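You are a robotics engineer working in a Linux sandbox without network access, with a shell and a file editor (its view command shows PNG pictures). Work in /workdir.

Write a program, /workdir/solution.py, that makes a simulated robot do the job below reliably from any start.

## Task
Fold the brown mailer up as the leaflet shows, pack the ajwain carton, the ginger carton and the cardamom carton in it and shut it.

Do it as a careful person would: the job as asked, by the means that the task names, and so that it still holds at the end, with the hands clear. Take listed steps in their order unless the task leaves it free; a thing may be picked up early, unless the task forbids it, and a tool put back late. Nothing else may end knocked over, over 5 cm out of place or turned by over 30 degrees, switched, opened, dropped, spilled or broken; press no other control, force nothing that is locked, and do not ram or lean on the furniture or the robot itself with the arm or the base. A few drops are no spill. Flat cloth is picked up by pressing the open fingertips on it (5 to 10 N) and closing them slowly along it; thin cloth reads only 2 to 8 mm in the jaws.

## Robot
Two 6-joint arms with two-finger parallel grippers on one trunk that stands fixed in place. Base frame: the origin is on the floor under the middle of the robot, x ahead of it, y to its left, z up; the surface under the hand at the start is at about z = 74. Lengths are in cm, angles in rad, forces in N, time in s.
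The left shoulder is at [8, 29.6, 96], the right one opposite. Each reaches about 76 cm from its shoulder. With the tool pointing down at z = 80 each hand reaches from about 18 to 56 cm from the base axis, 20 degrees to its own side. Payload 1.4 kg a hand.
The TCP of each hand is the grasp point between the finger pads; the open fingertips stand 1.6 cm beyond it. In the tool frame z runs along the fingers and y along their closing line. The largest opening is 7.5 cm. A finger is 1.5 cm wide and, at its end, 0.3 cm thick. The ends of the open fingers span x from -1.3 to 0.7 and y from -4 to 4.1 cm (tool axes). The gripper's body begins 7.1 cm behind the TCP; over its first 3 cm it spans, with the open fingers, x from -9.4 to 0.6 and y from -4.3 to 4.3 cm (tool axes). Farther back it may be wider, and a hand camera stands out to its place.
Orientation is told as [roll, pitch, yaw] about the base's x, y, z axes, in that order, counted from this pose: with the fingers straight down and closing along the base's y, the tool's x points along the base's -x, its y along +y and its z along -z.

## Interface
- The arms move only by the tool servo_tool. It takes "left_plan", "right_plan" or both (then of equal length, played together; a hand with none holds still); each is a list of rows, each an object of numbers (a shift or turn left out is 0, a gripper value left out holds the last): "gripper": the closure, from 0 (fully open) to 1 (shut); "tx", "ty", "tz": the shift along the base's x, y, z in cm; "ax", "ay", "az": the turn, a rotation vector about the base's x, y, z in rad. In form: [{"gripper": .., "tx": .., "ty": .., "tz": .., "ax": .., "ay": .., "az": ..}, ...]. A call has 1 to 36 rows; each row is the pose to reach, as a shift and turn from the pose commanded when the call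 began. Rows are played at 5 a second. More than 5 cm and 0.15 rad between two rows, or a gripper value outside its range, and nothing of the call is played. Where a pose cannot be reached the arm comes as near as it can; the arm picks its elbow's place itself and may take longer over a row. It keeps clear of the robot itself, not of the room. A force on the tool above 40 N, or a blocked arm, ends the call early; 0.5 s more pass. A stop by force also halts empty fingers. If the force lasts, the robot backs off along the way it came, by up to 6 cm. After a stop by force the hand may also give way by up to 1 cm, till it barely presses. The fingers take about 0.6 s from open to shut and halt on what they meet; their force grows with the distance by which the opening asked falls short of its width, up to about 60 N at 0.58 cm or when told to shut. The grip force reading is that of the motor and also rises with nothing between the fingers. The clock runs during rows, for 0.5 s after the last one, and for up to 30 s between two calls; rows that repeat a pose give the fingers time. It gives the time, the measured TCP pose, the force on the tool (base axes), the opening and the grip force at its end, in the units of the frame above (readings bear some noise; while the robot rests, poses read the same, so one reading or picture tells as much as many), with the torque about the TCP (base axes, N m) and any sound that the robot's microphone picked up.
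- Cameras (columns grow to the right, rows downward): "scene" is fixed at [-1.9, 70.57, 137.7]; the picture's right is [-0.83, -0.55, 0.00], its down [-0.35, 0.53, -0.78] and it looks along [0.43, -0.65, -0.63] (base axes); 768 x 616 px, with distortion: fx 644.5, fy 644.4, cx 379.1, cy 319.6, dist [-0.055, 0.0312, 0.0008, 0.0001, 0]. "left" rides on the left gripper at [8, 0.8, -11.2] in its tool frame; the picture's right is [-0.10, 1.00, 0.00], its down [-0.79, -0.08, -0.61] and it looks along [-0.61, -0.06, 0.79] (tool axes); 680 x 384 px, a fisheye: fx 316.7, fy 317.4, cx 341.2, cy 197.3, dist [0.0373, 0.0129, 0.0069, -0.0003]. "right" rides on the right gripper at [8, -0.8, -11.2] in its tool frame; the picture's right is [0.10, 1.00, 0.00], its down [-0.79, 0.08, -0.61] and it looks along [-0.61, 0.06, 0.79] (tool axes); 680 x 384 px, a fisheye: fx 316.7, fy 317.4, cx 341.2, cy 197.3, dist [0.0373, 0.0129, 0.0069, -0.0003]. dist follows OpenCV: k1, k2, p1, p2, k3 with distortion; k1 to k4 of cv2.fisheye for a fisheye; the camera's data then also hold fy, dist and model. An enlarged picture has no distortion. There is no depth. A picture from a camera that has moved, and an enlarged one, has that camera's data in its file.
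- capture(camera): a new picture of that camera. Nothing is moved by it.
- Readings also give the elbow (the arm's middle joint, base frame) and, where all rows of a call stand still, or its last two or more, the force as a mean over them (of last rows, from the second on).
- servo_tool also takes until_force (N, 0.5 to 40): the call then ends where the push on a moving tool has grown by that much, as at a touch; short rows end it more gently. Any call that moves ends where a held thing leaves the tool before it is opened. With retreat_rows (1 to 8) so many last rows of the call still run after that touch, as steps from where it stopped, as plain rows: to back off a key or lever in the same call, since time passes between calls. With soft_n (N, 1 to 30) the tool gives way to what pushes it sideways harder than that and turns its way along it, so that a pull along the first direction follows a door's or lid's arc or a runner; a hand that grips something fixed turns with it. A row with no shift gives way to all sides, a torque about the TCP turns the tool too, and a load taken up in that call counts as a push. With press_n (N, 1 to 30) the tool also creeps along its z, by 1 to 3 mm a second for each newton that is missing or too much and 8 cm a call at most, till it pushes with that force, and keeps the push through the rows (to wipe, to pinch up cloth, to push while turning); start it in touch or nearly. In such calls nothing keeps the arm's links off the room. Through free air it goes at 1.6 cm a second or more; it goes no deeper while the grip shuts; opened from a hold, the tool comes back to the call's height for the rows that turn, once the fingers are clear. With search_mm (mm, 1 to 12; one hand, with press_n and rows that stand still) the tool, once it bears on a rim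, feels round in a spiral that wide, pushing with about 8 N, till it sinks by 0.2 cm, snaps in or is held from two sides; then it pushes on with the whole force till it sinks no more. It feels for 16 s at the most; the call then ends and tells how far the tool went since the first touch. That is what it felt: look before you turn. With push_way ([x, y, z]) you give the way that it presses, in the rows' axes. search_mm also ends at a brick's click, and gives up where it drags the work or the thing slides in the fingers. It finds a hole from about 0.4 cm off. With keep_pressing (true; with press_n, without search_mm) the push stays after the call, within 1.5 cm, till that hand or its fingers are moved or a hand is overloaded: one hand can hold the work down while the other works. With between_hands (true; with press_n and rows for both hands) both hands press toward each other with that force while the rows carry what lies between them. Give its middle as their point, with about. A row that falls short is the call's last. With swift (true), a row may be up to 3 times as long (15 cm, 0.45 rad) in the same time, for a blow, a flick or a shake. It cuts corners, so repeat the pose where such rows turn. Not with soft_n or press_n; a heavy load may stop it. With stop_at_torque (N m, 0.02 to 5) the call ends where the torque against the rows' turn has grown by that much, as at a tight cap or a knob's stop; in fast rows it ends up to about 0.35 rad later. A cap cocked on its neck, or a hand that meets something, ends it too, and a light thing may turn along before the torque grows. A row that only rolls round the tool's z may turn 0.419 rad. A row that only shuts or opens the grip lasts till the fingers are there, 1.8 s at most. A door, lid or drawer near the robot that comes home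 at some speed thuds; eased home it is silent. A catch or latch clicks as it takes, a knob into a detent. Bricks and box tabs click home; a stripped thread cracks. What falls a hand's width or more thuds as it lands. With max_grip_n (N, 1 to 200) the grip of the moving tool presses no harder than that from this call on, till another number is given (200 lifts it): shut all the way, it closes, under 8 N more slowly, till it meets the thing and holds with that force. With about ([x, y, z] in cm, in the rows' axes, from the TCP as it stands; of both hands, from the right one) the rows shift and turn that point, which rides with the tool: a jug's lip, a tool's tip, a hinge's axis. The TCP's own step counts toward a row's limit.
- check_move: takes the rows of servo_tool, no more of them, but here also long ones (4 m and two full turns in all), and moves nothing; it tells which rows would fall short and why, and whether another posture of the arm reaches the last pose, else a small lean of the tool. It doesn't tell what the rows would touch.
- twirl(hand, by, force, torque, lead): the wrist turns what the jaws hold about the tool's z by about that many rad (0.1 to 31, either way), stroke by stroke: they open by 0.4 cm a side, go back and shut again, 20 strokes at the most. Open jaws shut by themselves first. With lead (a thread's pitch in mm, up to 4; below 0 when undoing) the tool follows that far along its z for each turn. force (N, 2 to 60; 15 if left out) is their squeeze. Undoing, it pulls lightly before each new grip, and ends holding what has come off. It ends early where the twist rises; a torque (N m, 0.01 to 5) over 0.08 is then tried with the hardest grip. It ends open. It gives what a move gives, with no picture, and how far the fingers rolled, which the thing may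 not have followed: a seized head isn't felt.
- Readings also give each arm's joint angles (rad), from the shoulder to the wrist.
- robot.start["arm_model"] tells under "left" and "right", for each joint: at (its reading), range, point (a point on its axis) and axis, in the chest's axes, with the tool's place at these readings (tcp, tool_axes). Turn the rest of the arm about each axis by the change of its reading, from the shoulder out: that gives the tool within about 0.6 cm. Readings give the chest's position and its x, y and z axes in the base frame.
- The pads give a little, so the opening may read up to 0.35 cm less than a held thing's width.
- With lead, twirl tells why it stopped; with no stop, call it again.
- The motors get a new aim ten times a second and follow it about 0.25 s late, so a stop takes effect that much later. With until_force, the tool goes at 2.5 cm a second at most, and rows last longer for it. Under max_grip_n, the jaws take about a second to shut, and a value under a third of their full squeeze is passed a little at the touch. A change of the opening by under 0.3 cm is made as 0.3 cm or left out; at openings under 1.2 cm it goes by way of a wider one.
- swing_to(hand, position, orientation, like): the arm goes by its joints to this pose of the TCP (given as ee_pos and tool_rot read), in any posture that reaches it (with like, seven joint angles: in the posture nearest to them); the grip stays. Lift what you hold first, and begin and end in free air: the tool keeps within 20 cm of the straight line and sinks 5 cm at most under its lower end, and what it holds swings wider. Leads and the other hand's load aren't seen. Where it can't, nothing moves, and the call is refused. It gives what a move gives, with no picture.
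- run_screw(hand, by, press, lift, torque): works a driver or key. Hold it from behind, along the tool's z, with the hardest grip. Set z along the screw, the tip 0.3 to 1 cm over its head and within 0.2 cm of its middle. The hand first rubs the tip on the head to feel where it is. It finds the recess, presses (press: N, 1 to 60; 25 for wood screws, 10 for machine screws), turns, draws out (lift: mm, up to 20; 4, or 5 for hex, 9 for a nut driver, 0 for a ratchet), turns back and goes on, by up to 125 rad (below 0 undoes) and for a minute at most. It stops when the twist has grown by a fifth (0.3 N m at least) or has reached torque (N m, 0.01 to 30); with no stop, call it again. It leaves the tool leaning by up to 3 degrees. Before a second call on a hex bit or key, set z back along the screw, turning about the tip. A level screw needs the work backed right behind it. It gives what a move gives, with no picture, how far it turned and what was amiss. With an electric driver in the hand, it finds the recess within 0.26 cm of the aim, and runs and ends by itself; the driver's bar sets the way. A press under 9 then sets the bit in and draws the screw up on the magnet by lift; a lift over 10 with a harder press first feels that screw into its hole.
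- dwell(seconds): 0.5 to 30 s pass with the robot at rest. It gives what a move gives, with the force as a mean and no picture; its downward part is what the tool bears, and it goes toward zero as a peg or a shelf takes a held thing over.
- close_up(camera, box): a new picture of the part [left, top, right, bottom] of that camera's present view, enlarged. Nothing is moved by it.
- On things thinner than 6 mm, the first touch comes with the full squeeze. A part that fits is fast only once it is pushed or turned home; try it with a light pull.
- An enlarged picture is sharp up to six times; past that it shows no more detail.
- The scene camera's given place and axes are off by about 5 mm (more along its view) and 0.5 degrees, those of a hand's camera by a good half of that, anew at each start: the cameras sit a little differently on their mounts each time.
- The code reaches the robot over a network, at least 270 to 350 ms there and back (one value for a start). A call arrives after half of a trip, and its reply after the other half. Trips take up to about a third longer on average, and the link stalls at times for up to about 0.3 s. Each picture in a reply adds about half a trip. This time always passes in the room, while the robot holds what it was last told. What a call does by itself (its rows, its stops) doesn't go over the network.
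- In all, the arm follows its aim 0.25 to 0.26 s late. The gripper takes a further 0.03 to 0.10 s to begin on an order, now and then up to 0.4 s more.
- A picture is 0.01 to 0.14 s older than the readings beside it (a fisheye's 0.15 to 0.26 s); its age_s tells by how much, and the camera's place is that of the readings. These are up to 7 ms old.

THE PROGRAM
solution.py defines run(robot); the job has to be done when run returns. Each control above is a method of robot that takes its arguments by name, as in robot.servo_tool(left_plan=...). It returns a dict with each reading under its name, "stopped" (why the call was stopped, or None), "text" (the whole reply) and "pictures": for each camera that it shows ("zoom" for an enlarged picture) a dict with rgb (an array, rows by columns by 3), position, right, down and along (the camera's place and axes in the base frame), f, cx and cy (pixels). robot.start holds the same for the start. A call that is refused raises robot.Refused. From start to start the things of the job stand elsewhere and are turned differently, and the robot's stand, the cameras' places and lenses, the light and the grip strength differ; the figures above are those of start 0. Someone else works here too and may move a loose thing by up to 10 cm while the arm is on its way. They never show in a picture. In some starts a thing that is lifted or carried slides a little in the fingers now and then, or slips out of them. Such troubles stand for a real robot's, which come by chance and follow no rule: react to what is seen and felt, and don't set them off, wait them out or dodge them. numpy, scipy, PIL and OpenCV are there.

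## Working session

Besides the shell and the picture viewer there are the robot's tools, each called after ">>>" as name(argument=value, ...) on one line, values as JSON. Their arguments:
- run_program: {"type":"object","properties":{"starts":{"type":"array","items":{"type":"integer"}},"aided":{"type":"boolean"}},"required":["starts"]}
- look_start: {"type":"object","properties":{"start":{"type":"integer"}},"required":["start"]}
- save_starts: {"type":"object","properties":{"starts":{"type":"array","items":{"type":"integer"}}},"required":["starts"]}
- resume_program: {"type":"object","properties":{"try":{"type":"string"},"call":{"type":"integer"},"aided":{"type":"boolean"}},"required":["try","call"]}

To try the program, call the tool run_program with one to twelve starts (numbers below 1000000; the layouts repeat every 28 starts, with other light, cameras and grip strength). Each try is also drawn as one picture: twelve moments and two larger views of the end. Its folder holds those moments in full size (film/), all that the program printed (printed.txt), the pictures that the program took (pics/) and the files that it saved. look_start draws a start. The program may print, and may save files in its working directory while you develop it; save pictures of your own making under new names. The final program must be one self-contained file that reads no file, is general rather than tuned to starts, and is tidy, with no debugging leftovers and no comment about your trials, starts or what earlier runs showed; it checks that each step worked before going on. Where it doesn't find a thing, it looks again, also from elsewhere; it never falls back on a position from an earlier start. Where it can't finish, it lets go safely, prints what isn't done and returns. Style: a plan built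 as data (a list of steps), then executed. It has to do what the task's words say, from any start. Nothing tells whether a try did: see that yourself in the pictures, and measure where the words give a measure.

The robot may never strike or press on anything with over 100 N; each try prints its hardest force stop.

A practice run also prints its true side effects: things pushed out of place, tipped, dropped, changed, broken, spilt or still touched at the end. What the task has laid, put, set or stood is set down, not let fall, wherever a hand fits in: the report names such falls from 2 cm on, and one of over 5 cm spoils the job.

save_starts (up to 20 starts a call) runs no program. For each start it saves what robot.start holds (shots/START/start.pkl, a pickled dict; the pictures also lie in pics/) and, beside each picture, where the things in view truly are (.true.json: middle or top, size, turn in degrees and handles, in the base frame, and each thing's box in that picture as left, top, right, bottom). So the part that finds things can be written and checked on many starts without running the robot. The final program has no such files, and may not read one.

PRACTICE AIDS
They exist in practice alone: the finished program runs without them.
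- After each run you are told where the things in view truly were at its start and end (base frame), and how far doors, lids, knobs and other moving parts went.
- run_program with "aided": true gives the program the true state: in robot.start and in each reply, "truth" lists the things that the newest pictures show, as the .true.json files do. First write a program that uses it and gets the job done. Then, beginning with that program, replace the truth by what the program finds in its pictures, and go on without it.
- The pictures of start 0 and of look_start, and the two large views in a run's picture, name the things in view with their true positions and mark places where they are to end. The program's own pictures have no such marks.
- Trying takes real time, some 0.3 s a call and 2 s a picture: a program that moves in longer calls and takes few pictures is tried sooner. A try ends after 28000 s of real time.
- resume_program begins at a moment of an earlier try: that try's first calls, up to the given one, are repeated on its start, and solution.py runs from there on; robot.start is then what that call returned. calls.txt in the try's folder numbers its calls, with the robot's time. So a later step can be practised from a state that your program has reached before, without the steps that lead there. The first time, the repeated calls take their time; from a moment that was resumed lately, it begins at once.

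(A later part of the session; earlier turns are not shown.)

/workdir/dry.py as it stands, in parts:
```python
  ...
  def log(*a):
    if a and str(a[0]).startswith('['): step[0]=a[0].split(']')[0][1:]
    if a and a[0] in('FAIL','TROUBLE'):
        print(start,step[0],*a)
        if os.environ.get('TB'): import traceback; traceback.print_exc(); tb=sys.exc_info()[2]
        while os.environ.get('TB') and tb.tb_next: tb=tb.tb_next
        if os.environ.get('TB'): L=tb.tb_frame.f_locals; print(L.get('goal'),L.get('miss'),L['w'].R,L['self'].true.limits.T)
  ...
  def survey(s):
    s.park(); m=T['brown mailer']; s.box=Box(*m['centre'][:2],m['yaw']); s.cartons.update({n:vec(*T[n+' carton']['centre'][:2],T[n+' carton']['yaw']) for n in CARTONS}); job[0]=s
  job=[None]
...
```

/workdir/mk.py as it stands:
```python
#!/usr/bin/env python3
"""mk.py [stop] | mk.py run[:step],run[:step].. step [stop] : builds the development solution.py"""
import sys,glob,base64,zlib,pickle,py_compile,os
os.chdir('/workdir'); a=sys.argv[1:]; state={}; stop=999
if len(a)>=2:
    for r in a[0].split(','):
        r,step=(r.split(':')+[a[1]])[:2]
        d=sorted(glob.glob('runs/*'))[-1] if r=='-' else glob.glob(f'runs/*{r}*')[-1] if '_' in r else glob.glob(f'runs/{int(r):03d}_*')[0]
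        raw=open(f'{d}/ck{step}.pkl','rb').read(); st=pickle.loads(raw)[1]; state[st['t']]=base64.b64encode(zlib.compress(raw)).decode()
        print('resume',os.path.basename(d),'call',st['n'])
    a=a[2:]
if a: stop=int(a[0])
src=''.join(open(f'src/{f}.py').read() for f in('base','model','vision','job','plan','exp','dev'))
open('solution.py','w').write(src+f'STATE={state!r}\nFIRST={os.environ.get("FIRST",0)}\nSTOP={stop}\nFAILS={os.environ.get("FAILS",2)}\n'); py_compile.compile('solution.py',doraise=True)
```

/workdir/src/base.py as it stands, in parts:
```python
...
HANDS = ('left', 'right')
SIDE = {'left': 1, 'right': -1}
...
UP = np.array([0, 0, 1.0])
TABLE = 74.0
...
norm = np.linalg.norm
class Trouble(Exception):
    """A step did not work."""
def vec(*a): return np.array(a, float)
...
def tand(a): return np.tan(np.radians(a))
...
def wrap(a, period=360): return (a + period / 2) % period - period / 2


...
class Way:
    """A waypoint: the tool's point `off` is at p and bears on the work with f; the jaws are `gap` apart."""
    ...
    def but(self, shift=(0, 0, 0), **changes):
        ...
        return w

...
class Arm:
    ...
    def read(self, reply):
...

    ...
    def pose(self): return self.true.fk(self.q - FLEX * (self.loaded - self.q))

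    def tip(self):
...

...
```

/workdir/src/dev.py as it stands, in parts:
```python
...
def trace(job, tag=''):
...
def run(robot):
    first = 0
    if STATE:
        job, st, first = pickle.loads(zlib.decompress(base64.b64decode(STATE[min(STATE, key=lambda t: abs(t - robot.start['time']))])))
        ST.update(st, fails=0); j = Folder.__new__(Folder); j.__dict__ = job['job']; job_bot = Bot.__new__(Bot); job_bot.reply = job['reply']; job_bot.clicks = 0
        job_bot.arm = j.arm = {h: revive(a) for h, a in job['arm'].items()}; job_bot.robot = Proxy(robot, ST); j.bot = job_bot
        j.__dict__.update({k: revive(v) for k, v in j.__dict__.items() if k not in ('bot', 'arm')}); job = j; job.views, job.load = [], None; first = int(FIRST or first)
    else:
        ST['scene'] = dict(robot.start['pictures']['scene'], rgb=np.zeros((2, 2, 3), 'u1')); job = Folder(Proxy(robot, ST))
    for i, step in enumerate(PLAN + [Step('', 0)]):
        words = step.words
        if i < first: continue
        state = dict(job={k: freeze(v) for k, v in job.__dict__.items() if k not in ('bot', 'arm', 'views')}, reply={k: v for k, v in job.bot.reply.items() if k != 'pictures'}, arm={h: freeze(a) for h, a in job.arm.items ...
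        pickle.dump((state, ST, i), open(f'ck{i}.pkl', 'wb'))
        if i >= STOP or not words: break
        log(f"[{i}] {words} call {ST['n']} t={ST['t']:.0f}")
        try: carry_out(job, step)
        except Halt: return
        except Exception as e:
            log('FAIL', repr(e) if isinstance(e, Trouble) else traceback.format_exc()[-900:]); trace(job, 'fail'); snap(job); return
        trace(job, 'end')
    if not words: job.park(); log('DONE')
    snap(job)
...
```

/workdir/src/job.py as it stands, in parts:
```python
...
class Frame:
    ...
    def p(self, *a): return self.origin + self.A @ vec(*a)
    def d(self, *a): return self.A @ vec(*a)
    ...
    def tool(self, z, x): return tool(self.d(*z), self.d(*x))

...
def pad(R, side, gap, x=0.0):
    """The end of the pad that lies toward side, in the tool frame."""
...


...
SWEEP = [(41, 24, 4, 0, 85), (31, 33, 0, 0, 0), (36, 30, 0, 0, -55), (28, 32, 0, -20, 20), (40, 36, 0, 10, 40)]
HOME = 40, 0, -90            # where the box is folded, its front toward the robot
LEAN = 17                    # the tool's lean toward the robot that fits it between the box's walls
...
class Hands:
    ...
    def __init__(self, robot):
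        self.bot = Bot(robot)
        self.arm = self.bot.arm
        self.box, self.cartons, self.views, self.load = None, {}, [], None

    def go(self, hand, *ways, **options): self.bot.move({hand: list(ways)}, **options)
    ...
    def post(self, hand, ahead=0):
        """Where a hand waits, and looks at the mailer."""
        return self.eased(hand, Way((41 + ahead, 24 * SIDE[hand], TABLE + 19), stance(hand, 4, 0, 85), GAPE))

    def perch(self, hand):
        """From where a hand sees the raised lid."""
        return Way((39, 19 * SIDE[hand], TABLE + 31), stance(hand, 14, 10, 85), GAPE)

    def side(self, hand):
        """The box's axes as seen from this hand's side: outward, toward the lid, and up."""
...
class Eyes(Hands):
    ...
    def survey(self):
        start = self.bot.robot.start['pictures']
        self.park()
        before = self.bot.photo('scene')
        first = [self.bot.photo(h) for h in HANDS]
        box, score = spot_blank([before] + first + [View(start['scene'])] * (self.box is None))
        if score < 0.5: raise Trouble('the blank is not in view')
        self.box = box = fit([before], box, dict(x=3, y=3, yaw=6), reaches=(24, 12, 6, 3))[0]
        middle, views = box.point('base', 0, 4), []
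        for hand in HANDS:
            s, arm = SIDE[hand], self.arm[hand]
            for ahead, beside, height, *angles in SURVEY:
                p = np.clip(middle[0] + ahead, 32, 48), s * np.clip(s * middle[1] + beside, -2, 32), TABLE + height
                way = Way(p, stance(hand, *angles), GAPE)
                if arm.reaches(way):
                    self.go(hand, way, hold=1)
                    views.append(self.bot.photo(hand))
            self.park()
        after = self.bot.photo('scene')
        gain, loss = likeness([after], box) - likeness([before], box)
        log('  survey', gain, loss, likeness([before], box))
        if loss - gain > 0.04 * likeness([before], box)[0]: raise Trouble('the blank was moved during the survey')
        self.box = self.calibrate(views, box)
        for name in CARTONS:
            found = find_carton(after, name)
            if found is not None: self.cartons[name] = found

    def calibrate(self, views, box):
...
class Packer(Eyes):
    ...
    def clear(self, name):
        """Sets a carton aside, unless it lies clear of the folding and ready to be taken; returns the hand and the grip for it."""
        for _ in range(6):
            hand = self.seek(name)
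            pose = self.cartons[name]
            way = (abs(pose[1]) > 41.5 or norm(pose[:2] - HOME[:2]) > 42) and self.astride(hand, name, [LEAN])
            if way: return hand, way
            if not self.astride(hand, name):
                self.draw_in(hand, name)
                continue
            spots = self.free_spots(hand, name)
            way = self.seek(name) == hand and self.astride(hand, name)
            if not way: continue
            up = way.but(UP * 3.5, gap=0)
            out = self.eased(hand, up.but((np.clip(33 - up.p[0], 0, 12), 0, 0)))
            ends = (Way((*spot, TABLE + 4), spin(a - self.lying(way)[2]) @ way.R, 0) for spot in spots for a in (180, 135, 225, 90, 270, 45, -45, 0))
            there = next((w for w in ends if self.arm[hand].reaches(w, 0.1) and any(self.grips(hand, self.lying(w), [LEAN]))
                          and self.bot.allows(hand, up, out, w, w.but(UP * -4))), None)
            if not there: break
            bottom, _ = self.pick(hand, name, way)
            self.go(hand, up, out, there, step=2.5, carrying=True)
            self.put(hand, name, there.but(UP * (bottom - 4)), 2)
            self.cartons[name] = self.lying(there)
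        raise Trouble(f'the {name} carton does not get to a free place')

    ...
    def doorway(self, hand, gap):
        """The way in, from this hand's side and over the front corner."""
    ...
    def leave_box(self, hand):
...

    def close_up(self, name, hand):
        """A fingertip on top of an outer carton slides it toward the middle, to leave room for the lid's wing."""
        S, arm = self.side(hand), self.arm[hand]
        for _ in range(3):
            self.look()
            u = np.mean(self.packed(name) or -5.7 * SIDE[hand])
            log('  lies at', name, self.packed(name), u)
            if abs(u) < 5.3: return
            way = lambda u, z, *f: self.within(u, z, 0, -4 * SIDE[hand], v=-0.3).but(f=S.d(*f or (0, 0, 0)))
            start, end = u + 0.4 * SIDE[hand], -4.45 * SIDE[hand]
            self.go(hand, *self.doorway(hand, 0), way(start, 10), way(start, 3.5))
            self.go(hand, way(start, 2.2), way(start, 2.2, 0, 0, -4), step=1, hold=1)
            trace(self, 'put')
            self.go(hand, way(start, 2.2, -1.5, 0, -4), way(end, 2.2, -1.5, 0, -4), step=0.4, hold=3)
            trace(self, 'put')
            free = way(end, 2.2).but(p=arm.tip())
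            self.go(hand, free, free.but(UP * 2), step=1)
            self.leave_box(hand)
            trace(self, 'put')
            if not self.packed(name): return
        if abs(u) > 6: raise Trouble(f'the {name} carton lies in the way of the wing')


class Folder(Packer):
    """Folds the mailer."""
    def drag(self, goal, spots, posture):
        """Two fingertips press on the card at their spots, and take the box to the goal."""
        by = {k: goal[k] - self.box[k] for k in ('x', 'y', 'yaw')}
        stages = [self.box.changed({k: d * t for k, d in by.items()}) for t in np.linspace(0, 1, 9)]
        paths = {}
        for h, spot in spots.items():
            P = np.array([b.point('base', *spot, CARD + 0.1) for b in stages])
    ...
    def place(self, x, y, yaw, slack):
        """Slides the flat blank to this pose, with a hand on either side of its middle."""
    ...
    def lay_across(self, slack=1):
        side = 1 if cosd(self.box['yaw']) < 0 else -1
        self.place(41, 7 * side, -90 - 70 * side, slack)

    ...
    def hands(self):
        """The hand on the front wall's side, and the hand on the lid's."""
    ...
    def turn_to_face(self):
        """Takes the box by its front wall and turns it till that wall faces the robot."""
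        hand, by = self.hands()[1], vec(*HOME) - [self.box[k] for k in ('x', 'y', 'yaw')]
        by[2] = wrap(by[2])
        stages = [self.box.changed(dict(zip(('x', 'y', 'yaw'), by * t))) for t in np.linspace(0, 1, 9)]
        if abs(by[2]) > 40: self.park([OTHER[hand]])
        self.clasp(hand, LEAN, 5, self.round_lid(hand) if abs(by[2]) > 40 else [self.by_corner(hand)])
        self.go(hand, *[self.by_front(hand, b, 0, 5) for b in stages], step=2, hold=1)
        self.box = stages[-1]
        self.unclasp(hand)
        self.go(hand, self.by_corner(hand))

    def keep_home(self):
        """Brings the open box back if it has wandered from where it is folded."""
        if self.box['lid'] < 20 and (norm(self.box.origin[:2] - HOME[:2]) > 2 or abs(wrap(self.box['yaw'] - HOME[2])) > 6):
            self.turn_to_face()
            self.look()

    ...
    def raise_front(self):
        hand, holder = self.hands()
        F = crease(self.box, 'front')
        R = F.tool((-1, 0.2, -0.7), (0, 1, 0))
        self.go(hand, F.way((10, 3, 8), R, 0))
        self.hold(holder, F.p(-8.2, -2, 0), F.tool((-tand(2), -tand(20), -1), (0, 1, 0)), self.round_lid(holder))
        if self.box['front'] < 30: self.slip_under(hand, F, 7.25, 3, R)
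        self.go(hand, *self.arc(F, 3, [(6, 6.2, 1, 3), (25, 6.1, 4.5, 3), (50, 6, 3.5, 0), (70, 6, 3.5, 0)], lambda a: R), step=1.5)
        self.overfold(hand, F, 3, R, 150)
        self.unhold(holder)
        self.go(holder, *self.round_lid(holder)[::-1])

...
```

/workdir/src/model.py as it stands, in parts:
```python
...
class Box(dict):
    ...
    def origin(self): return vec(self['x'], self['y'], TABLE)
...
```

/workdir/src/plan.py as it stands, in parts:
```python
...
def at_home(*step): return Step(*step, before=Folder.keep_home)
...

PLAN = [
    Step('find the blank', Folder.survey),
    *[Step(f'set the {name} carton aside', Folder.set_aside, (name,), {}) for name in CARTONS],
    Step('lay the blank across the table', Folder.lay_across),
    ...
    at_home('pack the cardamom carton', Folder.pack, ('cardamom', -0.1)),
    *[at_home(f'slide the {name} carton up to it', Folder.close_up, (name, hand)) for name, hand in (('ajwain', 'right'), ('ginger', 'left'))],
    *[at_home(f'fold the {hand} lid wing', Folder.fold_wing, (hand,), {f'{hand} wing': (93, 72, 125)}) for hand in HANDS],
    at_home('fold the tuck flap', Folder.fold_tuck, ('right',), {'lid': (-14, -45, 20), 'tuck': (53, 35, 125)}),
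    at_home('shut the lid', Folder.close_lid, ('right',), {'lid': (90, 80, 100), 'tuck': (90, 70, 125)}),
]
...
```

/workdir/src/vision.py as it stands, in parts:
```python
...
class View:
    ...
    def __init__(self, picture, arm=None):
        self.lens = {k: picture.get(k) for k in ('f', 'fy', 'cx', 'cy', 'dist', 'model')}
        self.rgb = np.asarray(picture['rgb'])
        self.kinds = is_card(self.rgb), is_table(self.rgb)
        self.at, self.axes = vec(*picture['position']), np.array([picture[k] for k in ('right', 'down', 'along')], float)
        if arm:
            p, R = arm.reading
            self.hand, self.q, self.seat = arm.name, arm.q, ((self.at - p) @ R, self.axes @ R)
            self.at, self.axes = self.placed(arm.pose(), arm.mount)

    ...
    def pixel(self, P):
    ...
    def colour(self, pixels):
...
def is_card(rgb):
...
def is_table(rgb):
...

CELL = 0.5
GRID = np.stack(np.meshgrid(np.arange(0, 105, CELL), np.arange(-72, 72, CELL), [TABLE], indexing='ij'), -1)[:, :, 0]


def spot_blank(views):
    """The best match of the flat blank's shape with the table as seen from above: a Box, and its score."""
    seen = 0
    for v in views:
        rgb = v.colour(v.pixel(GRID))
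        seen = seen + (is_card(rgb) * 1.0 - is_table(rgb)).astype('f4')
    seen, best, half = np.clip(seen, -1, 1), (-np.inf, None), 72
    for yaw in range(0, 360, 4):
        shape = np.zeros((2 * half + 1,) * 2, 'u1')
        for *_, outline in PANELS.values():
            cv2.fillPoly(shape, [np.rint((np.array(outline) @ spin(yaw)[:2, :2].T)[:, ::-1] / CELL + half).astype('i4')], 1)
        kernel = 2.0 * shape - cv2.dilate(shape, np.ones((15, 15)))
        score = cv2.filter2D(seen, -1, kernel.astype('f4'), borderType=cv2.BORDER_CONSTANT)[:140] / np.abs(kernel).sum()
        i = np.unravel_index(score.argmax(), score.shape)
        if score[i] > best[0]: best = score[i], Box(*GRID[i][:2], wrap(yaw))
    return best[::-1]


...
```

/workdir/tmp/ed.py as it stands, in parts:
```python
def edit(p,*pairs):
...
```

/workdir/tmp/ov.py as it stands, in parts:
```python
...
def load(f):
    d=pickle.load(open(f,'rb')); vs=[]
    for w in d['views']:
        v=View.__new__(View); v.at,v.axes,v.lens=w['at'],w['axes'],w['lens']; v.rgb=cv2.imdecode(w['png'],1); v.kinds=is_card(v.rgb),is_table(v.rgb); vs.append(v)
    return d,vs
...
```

```bash
cd /workdir && cp -r src tmp/src_103 && python3 - <<'E'
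import sys,re; sys.path.insert(0,'tmp')
from ed import edit
s=open('src/job.py').read()
a=s.index("    def close_up(self, name, hand):"); b=s.index("class Folder(Packer):")
s=s[:a]+'''    def close_up(self, hand):
        """A finger goes down along the side wall, and pushes the carton next to it out of the way of the lid's wing."""
        S, arm = self.side(hand), self.arm[hand]
        R = S.tool((0, tand(LEAN), -1), (0, -1, 0))
        way = lambda u, z, gap=4: S.way((u, -1.2, z), R, gap, off=pad(R, S.d(-1, 0, 0), gap))
        self.go(hand, self.doorway(hand, 4)[0], way(8.1, 10.5).but(S.d(0, -3, 1)), way(8.1, 9.5), way(8.1, 3.3), hold=1)
        self.go(hand, way(9.35, 3.3), step=0.5, hold=1)
        self.go(hand, way(9.35, 1.1), step=0.6, hold=2)
        trace(self, 'put')
        down = arm.tip()[2] < TABLE + 1.7
        if down: self.go(hand, *[way(9.35 - d / 2, 1.1, 4 + d) for d in (0.4, 0.8, 1.2, 1.6)], hold=3)
        trace(self, 'put')
        self.go(hand, arm.aim.but(UP * 2.5), step=1.2)
        self.leave_box(hand)
        trace(self, 'put')
        if not down: raise Trouble(f'the finger did not get down along the {hand} wall')


'''+s[b:]
open('src/job.py','w').write(s)
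edit('job',
("F.p(-8.2, -2, 0), F.tool((-tand(2), -tand(20), -1), (0, 1, 0))","F.p(-8.2, -3, 0), F.tool((tand(2), -tand(20), -1), (0, 1, 0))"),
("self.box, self.cartons, self.views, self.load = None, {}, [], None","self.box, self.home, self.cartons, self.views, self.load = None, vec(*HOME), {}, [], None"),
("Way((41 + ahead, 24 * SIDE[hand], TABLE + 19)","Way((self.home[0] + 1 + ahead, 24 * SIDE[hand], TABLE + 19)"),
("Way((39, 19 * SIDE[hand], TABLE + 31)","Way((self.home[0] - 1, 19 * SIDE[hand], TABLE + 31)"),
("norm(pose[:2] - HOME[:2]) > 42","norm(pose[:2] - self.home[:2]) > 42"),
("self.place(41, 7 * side,","self.place(self.home[0] + 1, 7 * side,"),
("self.hands()[1], vec(*HOME) - [","self.hands()[1], self.home - ["),
("norm(self.box.origin[:2] - HOME[:2]) > 2 or abs(wrap(self.box['yaw'] - HOME[2])) > 6","norm(self.box.origin[:2] - self.home[:2]) > 2 or abs(wrap(self.box['yaw'] - self.home[2])) > 6"),
("        self.box = self.calibrate(views, box)\n","        self.box = self.calibrate(views, box)\n        self.home[0] = np.clip(table_edge(after) + 8.5, HOME[0], HOME[0] + 4)\n"),
("HOME = 40, 0, -90            # where the box is folded, its front toward the robot","HOME = 40, 0, -90            # where the box is folded, its front toward the robot; farther on if the table begins late"),
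)
edit('vision',
("self.kinds = is_card(self.rgb), is_table(self.rgb)","self.kinds = solid(is_card(self.rgb)), is_table(self.rgb)"),
("CELL = 0.5\n","def solid(mask): return cv2.morphologyEx(mask.view('u1'), cv2.MORPH_OPEN, np.ones((3, 3))).view(bool)\n\n\nCELL = 0.5\n"),
("def spot_blank(views):",'''def table_edge(view):
    """How far ahead of the robot the table begins."""
    strip = GRID[:, np.abs(GRID[0, :, 1]) < 45]
    return strip[np.argmax(is_table(view.colour(view.pixel(strip))).mean(1) > 0.15), 0, 0]


def spot_blank(views):'''))
edit('plan',
("    *[at_home(f'slide the {name} carton up to it', Folder.close_up, (name, hand)) for name, hand in (('ajwain', 'right'), ('ginger', 'left'))],\n",
 "    *[at_home(f'push the cartons off the {hand} wall', Folder.close_up, (hand,), {}) for hand in HANDS],\n"),
("{f'{hand} wing': (93, 72, 125)})","{**OPEN, f'{hand} wing': TURNED_IN})"),
("{'lid': (-14, -45, 20), 'tuck': (53, 35, 125)}","{**OPEN, 'tuck': (53, 35, 125)}"),
("{'lid': (90, 80, 100), 'tuck': (90, 70, 125)}","{'lid': (90, 80, 100), **dict.fromkeys(('tuck', 'left wing', 'right wing'), TURNED_IN)}"),
("\n\nPLAN = [","\n\nOPEN = {'lid': (-14, -45, 20)}\nTURNED_IN = 91, 70, 125\nPLAN = ["),
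)
E
sed -i 's/v.kinds=is_card(v.rgb),is_table(v.rgb)/v.kinds=solid(is_card(v.rgb)),is_table(v.rgb)/' tmp/ov.py
sed -i "s/    s.park(); m=T\['brown mailer'\]/    s.home[0]+=float(os.environ.get('AH',0)); s.park(); m=T['brown mailer']/; s/    if a and a\[0\] in('FAIL','TROUBLE'):/    if a and 'eased' in str(a[0]): notes.append(step[0]+a[0][7:]+';')\n&/" dry.py
sed -i 's/job = j; job.views, job.load = \[\], None;/job = j; job.views, job.load = [], None; job.__dict__.setdefault("home", vec(*HOME));/' src/dev.py
FAILS=7 ./mk.py && ./dry.py 2 | cut -c1-400 && AH=4 ./dry.py 2 | cut -c1-900
```

```text
2 last 28 970s draw ginger gin[40 46] car[ 44 -43]
2 last 28 971s draw ginger gin[40 46] car[ 44 -43] 6 0.0 5; 6 0.0 4; 6 0.0 3; 6 0.0 3; 6 0.0 5; 6 0.0 4; 6 0.0 3; 7 0.0 3; 7 0.0 4; 7 0.0 4; 7 0.0 4; 7 0.0 4; 7 0.0 3; 7 0.0 3; 
    ('5', 'left') (0.0, 4, array([45., 13., 89.])) 
    ('7', 'left') (0.01, 4, array([48., 23., 91.])) 
    ('27', 'right') (0.0, 4, array([ 47., -17.,  95.]))
```

>>> run_program(starts=[30,28,33,38,39,40,42,43,45,46,49,53], aided=true)

```text
start 30: the program ran to its end; ended at 1271 s after 572 calls; force stops 0; side effects: none; picture: runs/104_start30/film.png
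truly, at the start (base frame, cm): brown mailer middle [45.2, 12.0, 74.1], turned -80.0 degrees; ajwain carton middle [50.9, 43.2, 74.8], turned -30.0 degrees; brown mailer inside top [45.6, 12.1, 74.3], turned -80.0 degrees; ginger carton middle [64.2, 38.0, 74.8], turned 135.0 degrees; cardamom carton middle [55.7, -37.6, 74.8], turned -46.0 degrees; brown mailer right front ear middle [38.4, -1.4, 74.1], turned to -0.0 degrees (shut 90.0, open 0.0); brown mailer left front ear middle [34.1, 22.2, 74.1], turned to -0.0 degrees (shut 90.0, open 0.0); brown mailer front wall middle [36.1, 10.4, 74.1], turned to -0.0 degrees (shut 90.0, open 0.0); brown mailer left outer wall middle [42.8, 25.3, 74.1], turned to -0.0 degrees (shut 90.0, open 0.0); brown mailer left wall top middle [42.1, 29.2, 74.1], turned to 0.0 degrees (shut 90.0, open 0.0); brown mailer right outer wall middle [47.7, -1.3, 74.1], turned to -0.0 degrees (shut 90.0, open 0.0); brown mailer right wall top middle [48.4, -5.2, 74.1], turned to 0.0 degrees (shut 90.0, open 0.0); brown mailer left inner wall middle [41.4, 33.1, 74.1], turned to 0.0 degrees (shut 90.0, open 0.0); brown mailer right inner wall middle [49.1, -9.0, 74.1], turned to 0.0 degrees (shut 90.0, open 0.0); brown mailer left back ear middle [52.1, 25.5, 74.1], turned to 0.0 degrees (shut 90.0, open 0.0); brown mailer back wall middle [54.4, 13.7, 74.1], turned to -0.0 degrees (shut 90.0, open 0.0)
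truly, at the end (base frame, cm): brown mailer right wall top middle [44.1, -10.1, 81.5], turned to 89.1 degrees (shut 90.0, open 0.0); brown mailer left wall top middle [44.7, 9.0, 81.4], turned to 92.9 degrees (shut 90.0, open 0.0); brown mailer right front ear middle [41.0, -10.0, 77.7], turned to 89.5 degrees (shut 90.0, open 0.0); brown mailer right outer wall middle [44.1, -10.4, 77.8], turned to 89.6 degrees (shut 90.0, open 0.0); brown mailer left outer wall middle [44.8, 9.3, 77.8], turned to 89.6 degrees (shut 90.0, open 0.0); brown mailer right inner wall middle [44.1, -9.7, 77.9], turned to 90.3 degrees (shut 90.0, open 0.0); brown mailer right lid wing middle [44.4, -9.3, 78.5], turned to 89.4 degrees (shut 90.0, open 0.0); brown mailer left inner wall middle [44.7, 8.6, 77.8], turned to 86.5 degrees (shut 90.0, open 0.0); brown mailer left lid wing middle [44.9, 8.1, 78.5], turned to 91.8 degrees (shut 90.0, open 0.0); brown mailer lid middle [44.5, -0.5, 81.2], turned to 91.4 degrees (shut 90.0, open 0.0); brown mailer front wall middle [38.7, -0.4, 77.8], turned to 89.3 degrees (shut 90.0, open 0.0); brown mailer tuck flap middle [39.0, -0.4, 77.7], turned to 88.2 degrees (shut 90.0, open 0.0); brown mailer back wall middle [50.0, -0.7, 77.8], turned to 91.0 degrees (shut 90.0, open 0.0)
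truly, parts that move: brown mailer right front ear turns from 90 (shut) to 0 (open) degrees: -0 at the start, -38.7 to 158.8 on the way, 89.5 at the end; brown mailer left front ear turns from 90 (shut) to 0 (open) degrees: -0 at the start, -38.7 to 154.5 on the way, 89.5 at the end; brown mailer front wall turns from 90 (shut) to 0 (open) degrees: -0 at the start, -0 to 149.8 on the way, 89.3 at the end; brown mailer left outer wall turns from 90 (shut) to 0 (open) degrees: -0 at the start, -0 to 90.3 on the way, 89.6 at the end; brown mailer left wall top turns from 90 (shut) to 0 (open) degrees: 0 at the start, 0 to 99.2 on the way, 92.9 at the end; brown mailer right outer wall turns from 90 (shut) to 0 (open) degrees: -0 at the start, -0 to 90.3 on the way, 89.6 at the end; brown mailer right wall top turns from 90 (shut) to 0 (open) degrees: 0 at the start, 0 to 99.4 on the way, 89.1 at the end; brown mailer left inner wall turns from 90 (shut) to 0 (open) degrees: 0 at the start, 0 to 105.5 on the way, 86.5 at the end

start 28: the program ran to its end; ended at 1259 s after 578 calls; force stops 1, the hardest at 40 N; side effects: none; picture: runs/104_start28/film.png
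truly, at the start (base frame, cm): brown mailer middle [43.7, 1.6, 74.1], turned -68.0 degrees; ajwain carton middle [25.9, 29.6, 74.8], turned 24.0 degrees; brown mailer inside top [44.1, 1.7, 74.3], turned -68.0 degrees; ginger carton middle [31.1, 40.2, 74.8], turned -130.0 degrees; cardamom carton middle [35.0, -31.9, 74.8], turned 28.0 degrees; brown mailer left inner wall middle [35.6, 21.4, 74.1], turned to 0.0 degrees (shut 90.0, open 0.0); brown mailer left wall top middle [37.1, 17.7, 74.1], turned to 0.0 degrees (shut 90.0, open 0.0); brown mailer left outer wall middle [38.6, 14.1, 74.1], turned to -0.0 degrees (shut 90.0, open 0.0); brown mailer front wall middle [35.2, -2.0, 74.1], turned to 0.0 degrees (shut 90.0, open 0.0); brown mailer left back ear middle [47.6, 16.2, 74.1], turned to 0.0 degrees (shut 90.0, open 0.0); brown mailer left front ear middle [30.7, 9.2, 74.1], turned to -0.0 degrees (shut 90.0, open 0.0); brown mailer right front ear middle [39.8, -13.0, 74.1], turned to -0.0 degrees (shut 90.0, open 0.0); brown mailer left lid wing middle [56.4, 19.1, 74.1], turned to 0.0 degrees (shut 90.0, open 0.0); brown mailer right outer wall middle [48.9, -10.9, 74.1], turned to -0.0 degrees (shut 90.0, open 0.0); brown mailer right wall top middle [50.4, -14.6, 74.1], turned to 0.0 degrees (shut 90.0, open 0.0); brown mailer back wall middle [52.4, 5.1, 74.1], turned to -0.0 degrees (shut 90.0, open 0.0)
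truly, at the end (base frame, cm): brown mailer right wall top middle [40.5, -9.6, 81.5], turned to 90.3 degrees (shut 90.0, open 0.0); brown mailer left wall top middle [40.7, 9.5, 81.4], turned to 93.6 degrees (shut 90.0, open 0.0); brown mailer right outer wall middle [40.5, -9.9, 77.8], turned to 89.6 degrees (shut 90.0, open 0.0); brown mailer left front ear middle [37.5, 9.5, 77.7], turned to 89.5 degrees (shut 90.0, open 0.0); brown mailer left outer wall middle [40.7, 9.8, 77.8], turned to 89.6 degrees (shut 90.0, open 0.0); brown mailer right inner wall middle [40.5, -9.2, 77.9], turned to 89.2 degrees (shut 90.0, open 0.0); brown mailer left inner wall middle [40.7, 9.1, 77.8], turned to 85.9 degrees (shut 90.0, open 0.0); brown mailer left lid wing middle [40.9, 8.6, 78.5], turned to 91.4 degrees (shut 90.0, open 0.0); brown mailer lid middle [40.6, -0.1, 81.2], turned to 91.5 degrees (shut 90.0, open 0.0); brown mailer front wall middle [34.9, 0.0, 77.8], turned to 89.4 degrees (shut 90.0, open 0.0); brown mailer tuck flap middle [35.2, 0.0, 77.7], turned to 88.1 degrees (shut 90.0, open 0.0); brown mailer back wall middle [46.2, -0.1, 77.8], turned to 90.9 degrees (shut 90.0, open 0.0)
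truly, parts that move: brown mailer left inner wall turns from 90 (shut) to 0 (open) degrees: 0 at the start, -0.1 to 110.6 on the way, 85.9 at the end; brown mailer left wall top turns from 90 (shut) to 0 (open) degrees: 0 at the start, -0.1 to 99.1 on the way, 93.6 at the end; brown mailer left outer wall turns from 90 (shut) to 0 (open) degrees: -0 at the start, -0 to 90.3 on the way, 89.6 at the end; brown mailer front wall turns from 90 (shut) to 0 (open) degrees: 0 at the start, 0 to 155.6 on the way, 89.4 at the end; brown mailer left back ear turns from 90 (shut) to 0 (open) degrees: 0 at the start, -64.5 to 152.7 on the way, 89.5 at the end; brown mailer left front ear turns from 90 (shut) to 0 (open) degrees: -0 at the start, -60 to 154.4 on the way, 89.5 at the end; brown mailer right front ear turns from 90 (shut) to 0 (open) degrees: -0 at the start, -60 to 159.6 on the way, 89.5 at the end; brown mailer left lid wing turns from 90 (shut) to 0 (open) degrees: 0 at the start, -4 to 154.8 on the way, 91.4 at the end

start 33: the program ran to its end; ended at 1292 s after 592 calls; force stops 0; side effects: none; picture: runs/104_start33/film.png
truly, at the start (base frame, cm): brown mailer middle [40.6, 1.7, 74.1], turned -111.0 degrees; ajwain carton middle [35.4, 27.9, 74.8], turned 58.0 degrees; brown mailer inside top [41.0, 1.5, 74.3], turned -111.0 degrees; ginger carton middle [48.5, 36.1, 74.8], turned 94.0 degrees; cardamom carton middle [43.6, -29.1, 74.8], turned -123.0 degrees; brown mailer left front ear middle [36.5, 16.2, 74.1], turned to -0.0 degrees (shut 90.0, open 0.0); brown mailer right front ear middle [27.7, -6.2, 74.1], turned to -0.0 degrees (shut 90.0, open 0.0); brown mailer left wall top middle [47.0, 18.0, 74.1], turned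 to 0.0 degrees (shut 90.0, open 0.0); brown mailer left outer wall middle [45.5, 14.3, 74.1], turned to -0.0 degrees (shut 90.0, open 0.0); brown mailer left inner wall middle [48.4, 21.6, 74.1], turned to 0.0 degrees (shut 90.0, open 0.0); brown mailer right outer wall middle [35.7, -10.9, 74.1], turned to -0.0 degrees (shut 90.0, open 0.0); brown mailer right wall top middle [34.2, -14.6, 74.1], turned to 0.0 degrees (shut 90.0, open 0.0); brown mailer front wall middle [32.0, 5.1, 74.1], turned to -0.0 degrees (shut 90.0, open 0.0); brown mailer right inner wall middle [32.8, -18.3, 74.1], turned to 0.0 degrees (shut 90.0, open 0.0); brown mailer right back ear middle [44.8, -12.8, 74.1], turned to 0.0 degrees (shut 90.0, open 0.0); brown mailer left back ear middle [53.5, 9.5, 74.1], turned to 0.0 degrees (shut 90.0, open 0.0)
truly, at the end (base frame, cm): brown mailer middle [39.4, -0.5, 74.1], turned -93.0 degrees; brown mailer right wall top middle [38.9, -10.0, 81.4], turned to 90.5 degrees (shut 90.0, open 0.0); brown mailer left wall top middle [39.8, 9.0, 81.4], turned to 91.8 degrees (shut 90.0, open 0.0); brown mailer right outer wall middle [38.9, -10.3, 77.8], turned to 89.6 degrees (shut 90.0, open 0.0); brown mailer left front ear middle [36.6, 9.2, 77.7], turned to 89.5 degrees (shut 90.0, open 0.0); brown mailer left outer wall middle [39.8, 9.4, 77.8], turned to 89.6 degrees (shut 90.0, open 0.0); brown mailer right inner wall middle [38.9, -9.6, 77.9], turned to 89.0 degrees (shut 90.0, open 0.0); brown mailer left lid wing middle [40.0, 8.2, 78.5], turned to 89.1 degrees (shut 90.0, open 0.0); brown mailer left inner wall middle [39.8, 8.6, 77.8], turned to 87.8 degrees (shut 90.0, open 0.0); brown mailer lid middle [39.4, -0.5, 81.2], turned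 to 91.4 degrees (shut 90.0, open 0.0); brown mailer front wall middle [33.7, -0.2, 77.8], turned to 89.4 degrees (shut 90.0, open 0.0); brown mailer tuck flap middle [34.0, -0.2, 77.7], turned to 88.2 degrees (shut 90.0, open 0.0); brown mailer back wall middle [44.9, -0.8, 77.8], turned to 91.0 degrees (shut 90.0, open 0.0)
truly, parts that move: brown mailer left front ear turns from 90 (shut) to 0 (open) degrees: -0 at the start, -46.4 to 152.7 on the way, 89.5 at the end; brown mailer right front ear turns from 90 (shut) to 0 (open) degrees: -0 at the start, -46.4 to 160 on the way, 89.5 at the end; brown mailer left wall top turns from 90 (shut) to 0 (open) degrees: 0 at the start, 0 to 99.5 on the way, 91.8 at the end; brown mailer left outer wall turns from 90 (shut) to 0 (open) degrees: -0 at the start, -0 to 90.3 on the way, 89.6 at the end; brown mailer left inner wall turns from 90 (shut) to 0 (open) degrees: 0 at the start, 0 to 107.9 on the way, 87.8 at the end; brown mailer right outer wall turns from 90 (shut) to 0 (open) degrees: -0 at the start, -0 to 90.3 on the way, 89.6 at the end; brown mailer right wall top turns from 90 (shut) to 0 (open) degrees: 0 at the start, 0 to 99.2 on the way, 90.5 at the end; brown mailer front wall turns from 90 (shut) to 0 (open) degrees: -0 at the start, -0 to 151.7 on the way, 89.4 at the end

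start 38: the program ran to its end; ended at 1336 s after 610 calls; force stops 0; side effects: none; picture: runs/104_start38/film.png
truly, at the start (base frame, cm): brown mailer middle [39.7, -3.9, 74.1], turned -90.0 degrees; ajwain carton middle [54.0, 22.6, 74.8], turned 70.0 degrees; brown mailer inside top [40.1, -3.9, 74.3], turned -90.0 degrees; ginger carton middle [53.2, 43.0, 74.8], turned -74.0 degrees; cardamom carton middle [31.2, -36.4, 74.8], turned -90.0 degrees; brown mailer right front ear middle [30.6, -15.9, 74.1], turned to -0.0 degrees (shut 90.0, open 0.0); brown mailer front wall middle [30.4, -3.9, 74.1], turned to -0.0 degrees (shut 90.0, open 0.0); brown mailer right outer wall middle [39.8, -17.4, 74.1], turned to -0.0 degrees (shut 90.0, open 0.0); brown mailer right wall top middle [39.8, -21.4, 74.1], turned to 0.0 degrees (shut 90.0, open 0.0); brown mailer right inner wall middle [39.8, -25.3, 74.1], turned to 0.0 degrees (shut 90.0, open 0.0); brown mailer left front ear middle [30.4, 8.1, 74.1], turned to -0.0 degrees (shut 90.0, open 0.0); brown mailer right back ear middle [48.9, -15.8, 74.1], turned to 0.0 degrees (shut 90.0, open 0.0); brown mailer back wall middle [49.0, -3.8, 74.1], turned to -0.0 degrees (shut 90.0, open 0.0); brown mailer left outer wall middle [39.6, 9.6, 74.1], turned to -0.0 degrees (shut 90.0, open 0.0); brown mailer left wall top middle [39.6, 13.6, 74.1], turned to 0.0 degrees (shut 90.0, open 0.0); brown mailer left back ear middle [48.8, 8.2, 74.1], turned to 0.0 degrees (shut 90.0, open 0.0)
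truly, at the end (base frame, cm): brown mailer middle [39.9, -0.2, 74.1], turned -92.0 degrees; brown mailer right wall top middle [39.5, -9.8, 81.4], turned to 90.4 degrees (shut 90.0, open 0.0); brown mailer left wall top middle [40.3, 9.3, 81.5], turned to 90.4 degrees (shut 90.0, open 0.0); brown mailer right outer wall middle [39.5, -10.1, 77.8], turned to 89.6 degrees (shut 90.0, open 0.0); brown mailer right front ear middle [36.3, -9.6, 77.7], turned to 89.5 degrees (shut 90.0, open 0.0); brown mailer left front ear middle [37.1, 9.4, 77.7], turned to 89.5 degrees (shut 90.0, open 0.0); brown mailer right inner wall middle [39.5, -9.4, 77.9], turned to 89.0 degrees (shut 90.0, open 0.0); brown mailer right lid wing middle [39.7, -8.9, 78.5], turned to 90.6 degrees (shut 90.0, open 0.0); brown mailer left outer wall middle [40.3, 9.6, 77.8], turned to 89.6 degrees (shut 90.0, open 0.0); brown mailer left inner wall middle [40.3, 8.9, 77.9], turned to 89.1 degrees (shut 90.0, open 0.0); brown mailer left lid wing middle [40.4, 8.4, 78.5], turned to 91.2 degrees (shut 90.0, open 0.0); brown mailer lid middle [39.9, -0.2, 81.2], turned to 91.5 degrees (shut 90.0, open 0.0); brown mailer front wall middle [34.2, 0.0, 77.8], turned to 89.4 degrees (shut 90.0, open 0.0); brown mailer tuck flap middle [34.5, 0.0, 77.7], turned to 88.1 degrees (shut 90.0, open 0.0); brown mailer back wall middle [45.5, -0.5, 77.8], turned to 90.9 degrees (shut 90.0, open 0.0)
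truly, parts that move: brown mailer right front ear turns from 90 (shut) to 0 (open) degrees: -0 at the start, -46.7 to 160.8 on the way, 89.5 at the end; brown mailer front wall turns from 90 (shut) to 0 (open) degrees: -0 at the start, -0 to 151.9 on the way, 89.4 at the end; brown mailer right outer wall turns from 90 (shut) to 0 (open) degrees: -0 at the start, -0 to 90.3 on the way, 89.6 at the end; brown mailer right wall top turns from 90 (shut) to 0 (open) degrees: 0 at the start, 0 to 99.4 on the way, 90.4 at the end; brown mailer right inner wall turns from 90 (shut) to 0 (open) degrees: 0 at the start, -0.1 to 111.6 on the way, 89 at the end; brown mailer left front ear turns from 90 (shut) to 0 (open) degrees: -0 at the start, -46.7 to 153.6 on the way, 89.5 at the end; brown mailer right back ear turns from 90 (shut) to 0 (open) degrees: 0 at the start, -67.1 to 154.2 on the way, 89.5 at the end; brown mailer back wall turns from 90 (shut) to 0 (open) degrees: -0 at the start, -0 to 157.9 on the way, 90.9 at the end

start 39: the program ran to its end; ended at 1258 s after 561 calls; force stops 0; side effects: none; picture: runs/104_start39/film.png
truly, at the start (base frame, cm): brown mailer middle [36.9, 6.3, 74.1], turned -65.0 degrees; ajwain carton middle [42.6, 42.5, 74.8], turned -5.0 degrees; brown mailer inside top [37.3, 6.5, 74.3], turned -65.0 degrees; ginger carton middle [40.3, 32.7, 74.8], turned -4.0 degrees; cardamom carton middle [37.3, -37.2, 74.8], turned 104.0 degrees; brown mailer right front ear middle [33.6, -8.4, 74.1], turned to -0.0 degrees (shut 90.0, open 0.0); brown mailer left back ear middle [40.3, 21.1, 74.1], turned to 0.0 degrees (shut 90.0, open 0.0); brown mailer left wall top middle [29.7, 22.3, 74.1], turned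 to 0.0 degrees (shut 90.0, open 0.0); brown mailer left outer wall middle [31.3, 18.6, 74.1], turned to -0.0 degrees (shut 90.0, open 0.0); brown mailer left inner wall middle [28.0, 25.8, 74.1], turned to 0.0 degrees (shut 90.0, open 0.0); brown mailer right outer wall middle [42.5, -5.9, 74.1], turned to -0.0 degrees (shut 90.0, open 0.0); brown mailer front wall middle [28.5, 2.5, 74.1], turned to 0.0 degrees (shut 90.0, open 0.0); brown mailer right wall top middle [44.2, -9.6, 74.1], turned to 0.0 degrees (shut 90.0, open 0.0); brown mailer left lid wing middle [48.9, 24.4, 74.1], turned to 0.0 degrees (shut 90.0, open 0.0); brown mailer right inner wall middle [45.8, -13.1, 74.1], turned to 0.0 degrees (shut 90.0, open 0.0); brown mailer back wall middle [45.4, 10.2, 74.1], turned to -0.0 degrees (shut 90.0, open 0.0)
truly, at the end (base frame, cm): brown mailer right wall top middle [40.2, -9.7, 81.4], turned to 90.9 degrees (shut 90.0, open 0.0); brown mailer left wall top middle [39.8, 9.3, 81.4], turned to 92.8 degrees (shut 90.0, open 0.0); brown mailer right outer wall middle [40.2, -10.1, 77.8], turned to 89.6 degrees (shut 90.0, open 0.0); brown mailer left front ear middle [36.7, 9.2, 77.7], turned to 89.5 degrees (shut 90.0, open 0.0); brown mailer left outer wall middle [39.8, 9.6, 77.8], turned to 89.6 degrees (shut 90.0, open 0.0); brown mailer right inner wall middle [40.2, -9.4, 77.8], turned to 88.6 degrees (shut 90.0, open 0.0); brown mailer left inner wall middle [39.8, 8.9, 77.8], turned to 86.6 degrees (shut 90.0, open 0.0); brown mailer left lid wing middle [40.0, 8.5, 78.5], turned to 90.2 degrees (shut 90.0, open 0.0); brown mailer lid middle [40.1, -0.2, 81.2], turned to 91.5 degrees (shut 90.0, open 0.0); brown mailer front wall middle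 [34.3, -0.4, 77.8], turned to 89.4 degrees (shut 90.0, open 0.0); brown mailer tuck flap middle [34.6, -0.3, 77.7], turned to 88.2 degrees (shut 90.0, open 0.0); brown mailer back wall middle [45.6, -0.1, 77.8], turned to 90.9 degrees (shut 90.0, open 0.0)
truly, parts that move: brown mailer right front ear turns from 90 (shut) to 0 (open) degrees: -0 at the start, -43.6 to 158.2 on the way, 89.5 at the end; brown mailer left back ear turns from 90 (shut) to 0 (open) degrees: 0 at the start, -69.3 to 151.5 on the way, 89.5 at the end; brown mailer left wall top turns from 90 (shut) to 0 (open) degrees: 0 at the start, 0 to 99.4 on the way, 92.8 at the end; brown mailer left outer wall turns from 90 (shut) to 0 (open) degrees: -0 at the start, -0 to 90.3 on the way, 89.6 at the end; brown mailer left inner wall turns from 90 (shut) to 0 (open) degrees: 0 at the start, 0 to 106.1 on the way, 86.6 at the end; brown mailer right outer wall turns from 90 (shut) to 0 (open) degrees: -0 at the start, -0 to 90.4 on the way, 89.6 at the end; brown mailer front wall turns from 90 (shut) to 0 (open) degrees: 0 at the start, 0 to 151.1 on the way, 89.4 at the end; brown mailer right wall top turns from 90 (shut) to 0 (open) degrees: 0 at the start, 0 to 99.4 on the way, 90.9 at the end

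start 40: the program ran to its end; ended at 1295 s after 572 calls; force stops 1, the hardest at 40 N; side effects: none; picture: runs/104_start40/film.png
truly, at the start (base frame, cm): brown mailer middle [35.5, -16.6, 74.1], turned -45.0 degrees; ajwain carton middle [37.2, 27.9, 74.8], turned 44.0 degrees; brown mailer inside top [35.8, -16.3, 74.3], turned -45.0 degrees; ginger carton middle [51.1, 22.9, 74.8], turned -146.0 degrees; cardamom carton middle [37.5, -42.8, 74.8], turned 104.0 degrees; brown mailer left lid wing middle [40.5, 4.5, 74.1], turned to 0.0 degrees (shut 90.0, open 0.0); brown mailer left back ear middle [33.5, -1.6, 74.1], turned to 0.0 degrees (shut 90.0, open 0.0); brown mailer left inner wall middle [20.4, -1.4, 74.1], turned to 0.0 degrees (shut 90.0, open 0.0); brown mailer left wall top middle [23.2, -4.2, 74.1], turned to 0.0 degrees (shut 90.0, open 0.0); brown mailer left outer wall middle [26.0, -7.0, 74.1], turned to -0.0 degrees (shut 90.0, open 0.0); brown mailer front wall middle [28.9, -23.1, 74.1], turned to 0.0 degrees (shut 90.0, open 0.0); brown mailer right front ear middle [37.5, -31.6, 74.1], turned to -0.0 degrees (shut 90.0, open 0.0); brown mailer lid middle [48.6, -3.6, 74.1], turned to -0.0 degrees (shut 90.0, open 0.0); brown mailer back wall middle [42.1, -10.0, 74.1], turned to -0.0 degrees (shut 90.0, open 0.0); brown mailer right outer wall middle [45.0, -26.2, 74.1], turned to -0.0 degrees (shut 90.0, open 0.0); brown mailer left front ear middle [20.5, -14.5, 74.1], turned to -0.0 degrees (shut 90.0, open 0.0)
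truly, at the end (base frame, cm): brown mailer middle [41.2, -0.3, 74.1], turned -90.0 degrees; brown mailer right wall top middle [41.3, -9.8, 81.5], turned to 89.8 degrees (shut 90.0, open 0.0); brown mailer left wall top middle [41.1, 9.2, 81.4], turned to 93.7 degrees (shut 90.0, open 0.0); brown mailer right front ear middle [38.1, -9.8, 77.7], turned to 89.5 degrees (shut 90.0, open 0.0); brown mailer right outer wall middle [41.3, -10.2, 77.8], turned to 89.6 degrees (shut 90.0, open 0.0); brown mailer left front ear middle [38.0, 9.2, 77.7], turned to 89.5 degrees (shut 90.0, open 0.0); brown mailer left outer wall middle [41.1, 9.5, 77.8], turned to 89.6 degrees (shut 90.0, open 0.0); brown mailer right inner wall middle [41.2, -9.4, 77.9], turned to 89.6 degrees (shut 90.0, open 0.0); brown mailer right lid wing middle [41.5, -9.0, 78.5], turned to 90.1 degrees (shut 90.0, open 0.0); brown mailer left lid wing middle [41.4, 8.4, 78.5], turned to 89.4 degrees (shut 90.0, open 0.0); brown mailer left inner wall middle [41.1, 8.8, 77.8], turned to 85.7 degrees (shut 90.0, open 0.0); brown mailer lid middle [41.2, -0.3, 81.2], turned to 91.5 degrees (shut 90.0, open 0.0); brown mailer front wall middle [35.5, -0.3, 77.8], turned to 89.4 degrees (shut 90.0, open 0.0); brown mailer tuck flap middle [35.8, -0.3, 77.7], turned to 88.1 degrees (shut 90.0, open 0.0); brown mailer back wall middle [46.8, -0.3, 77.8], turned to 90.9 degrees (shut 90.0, open 0.0)
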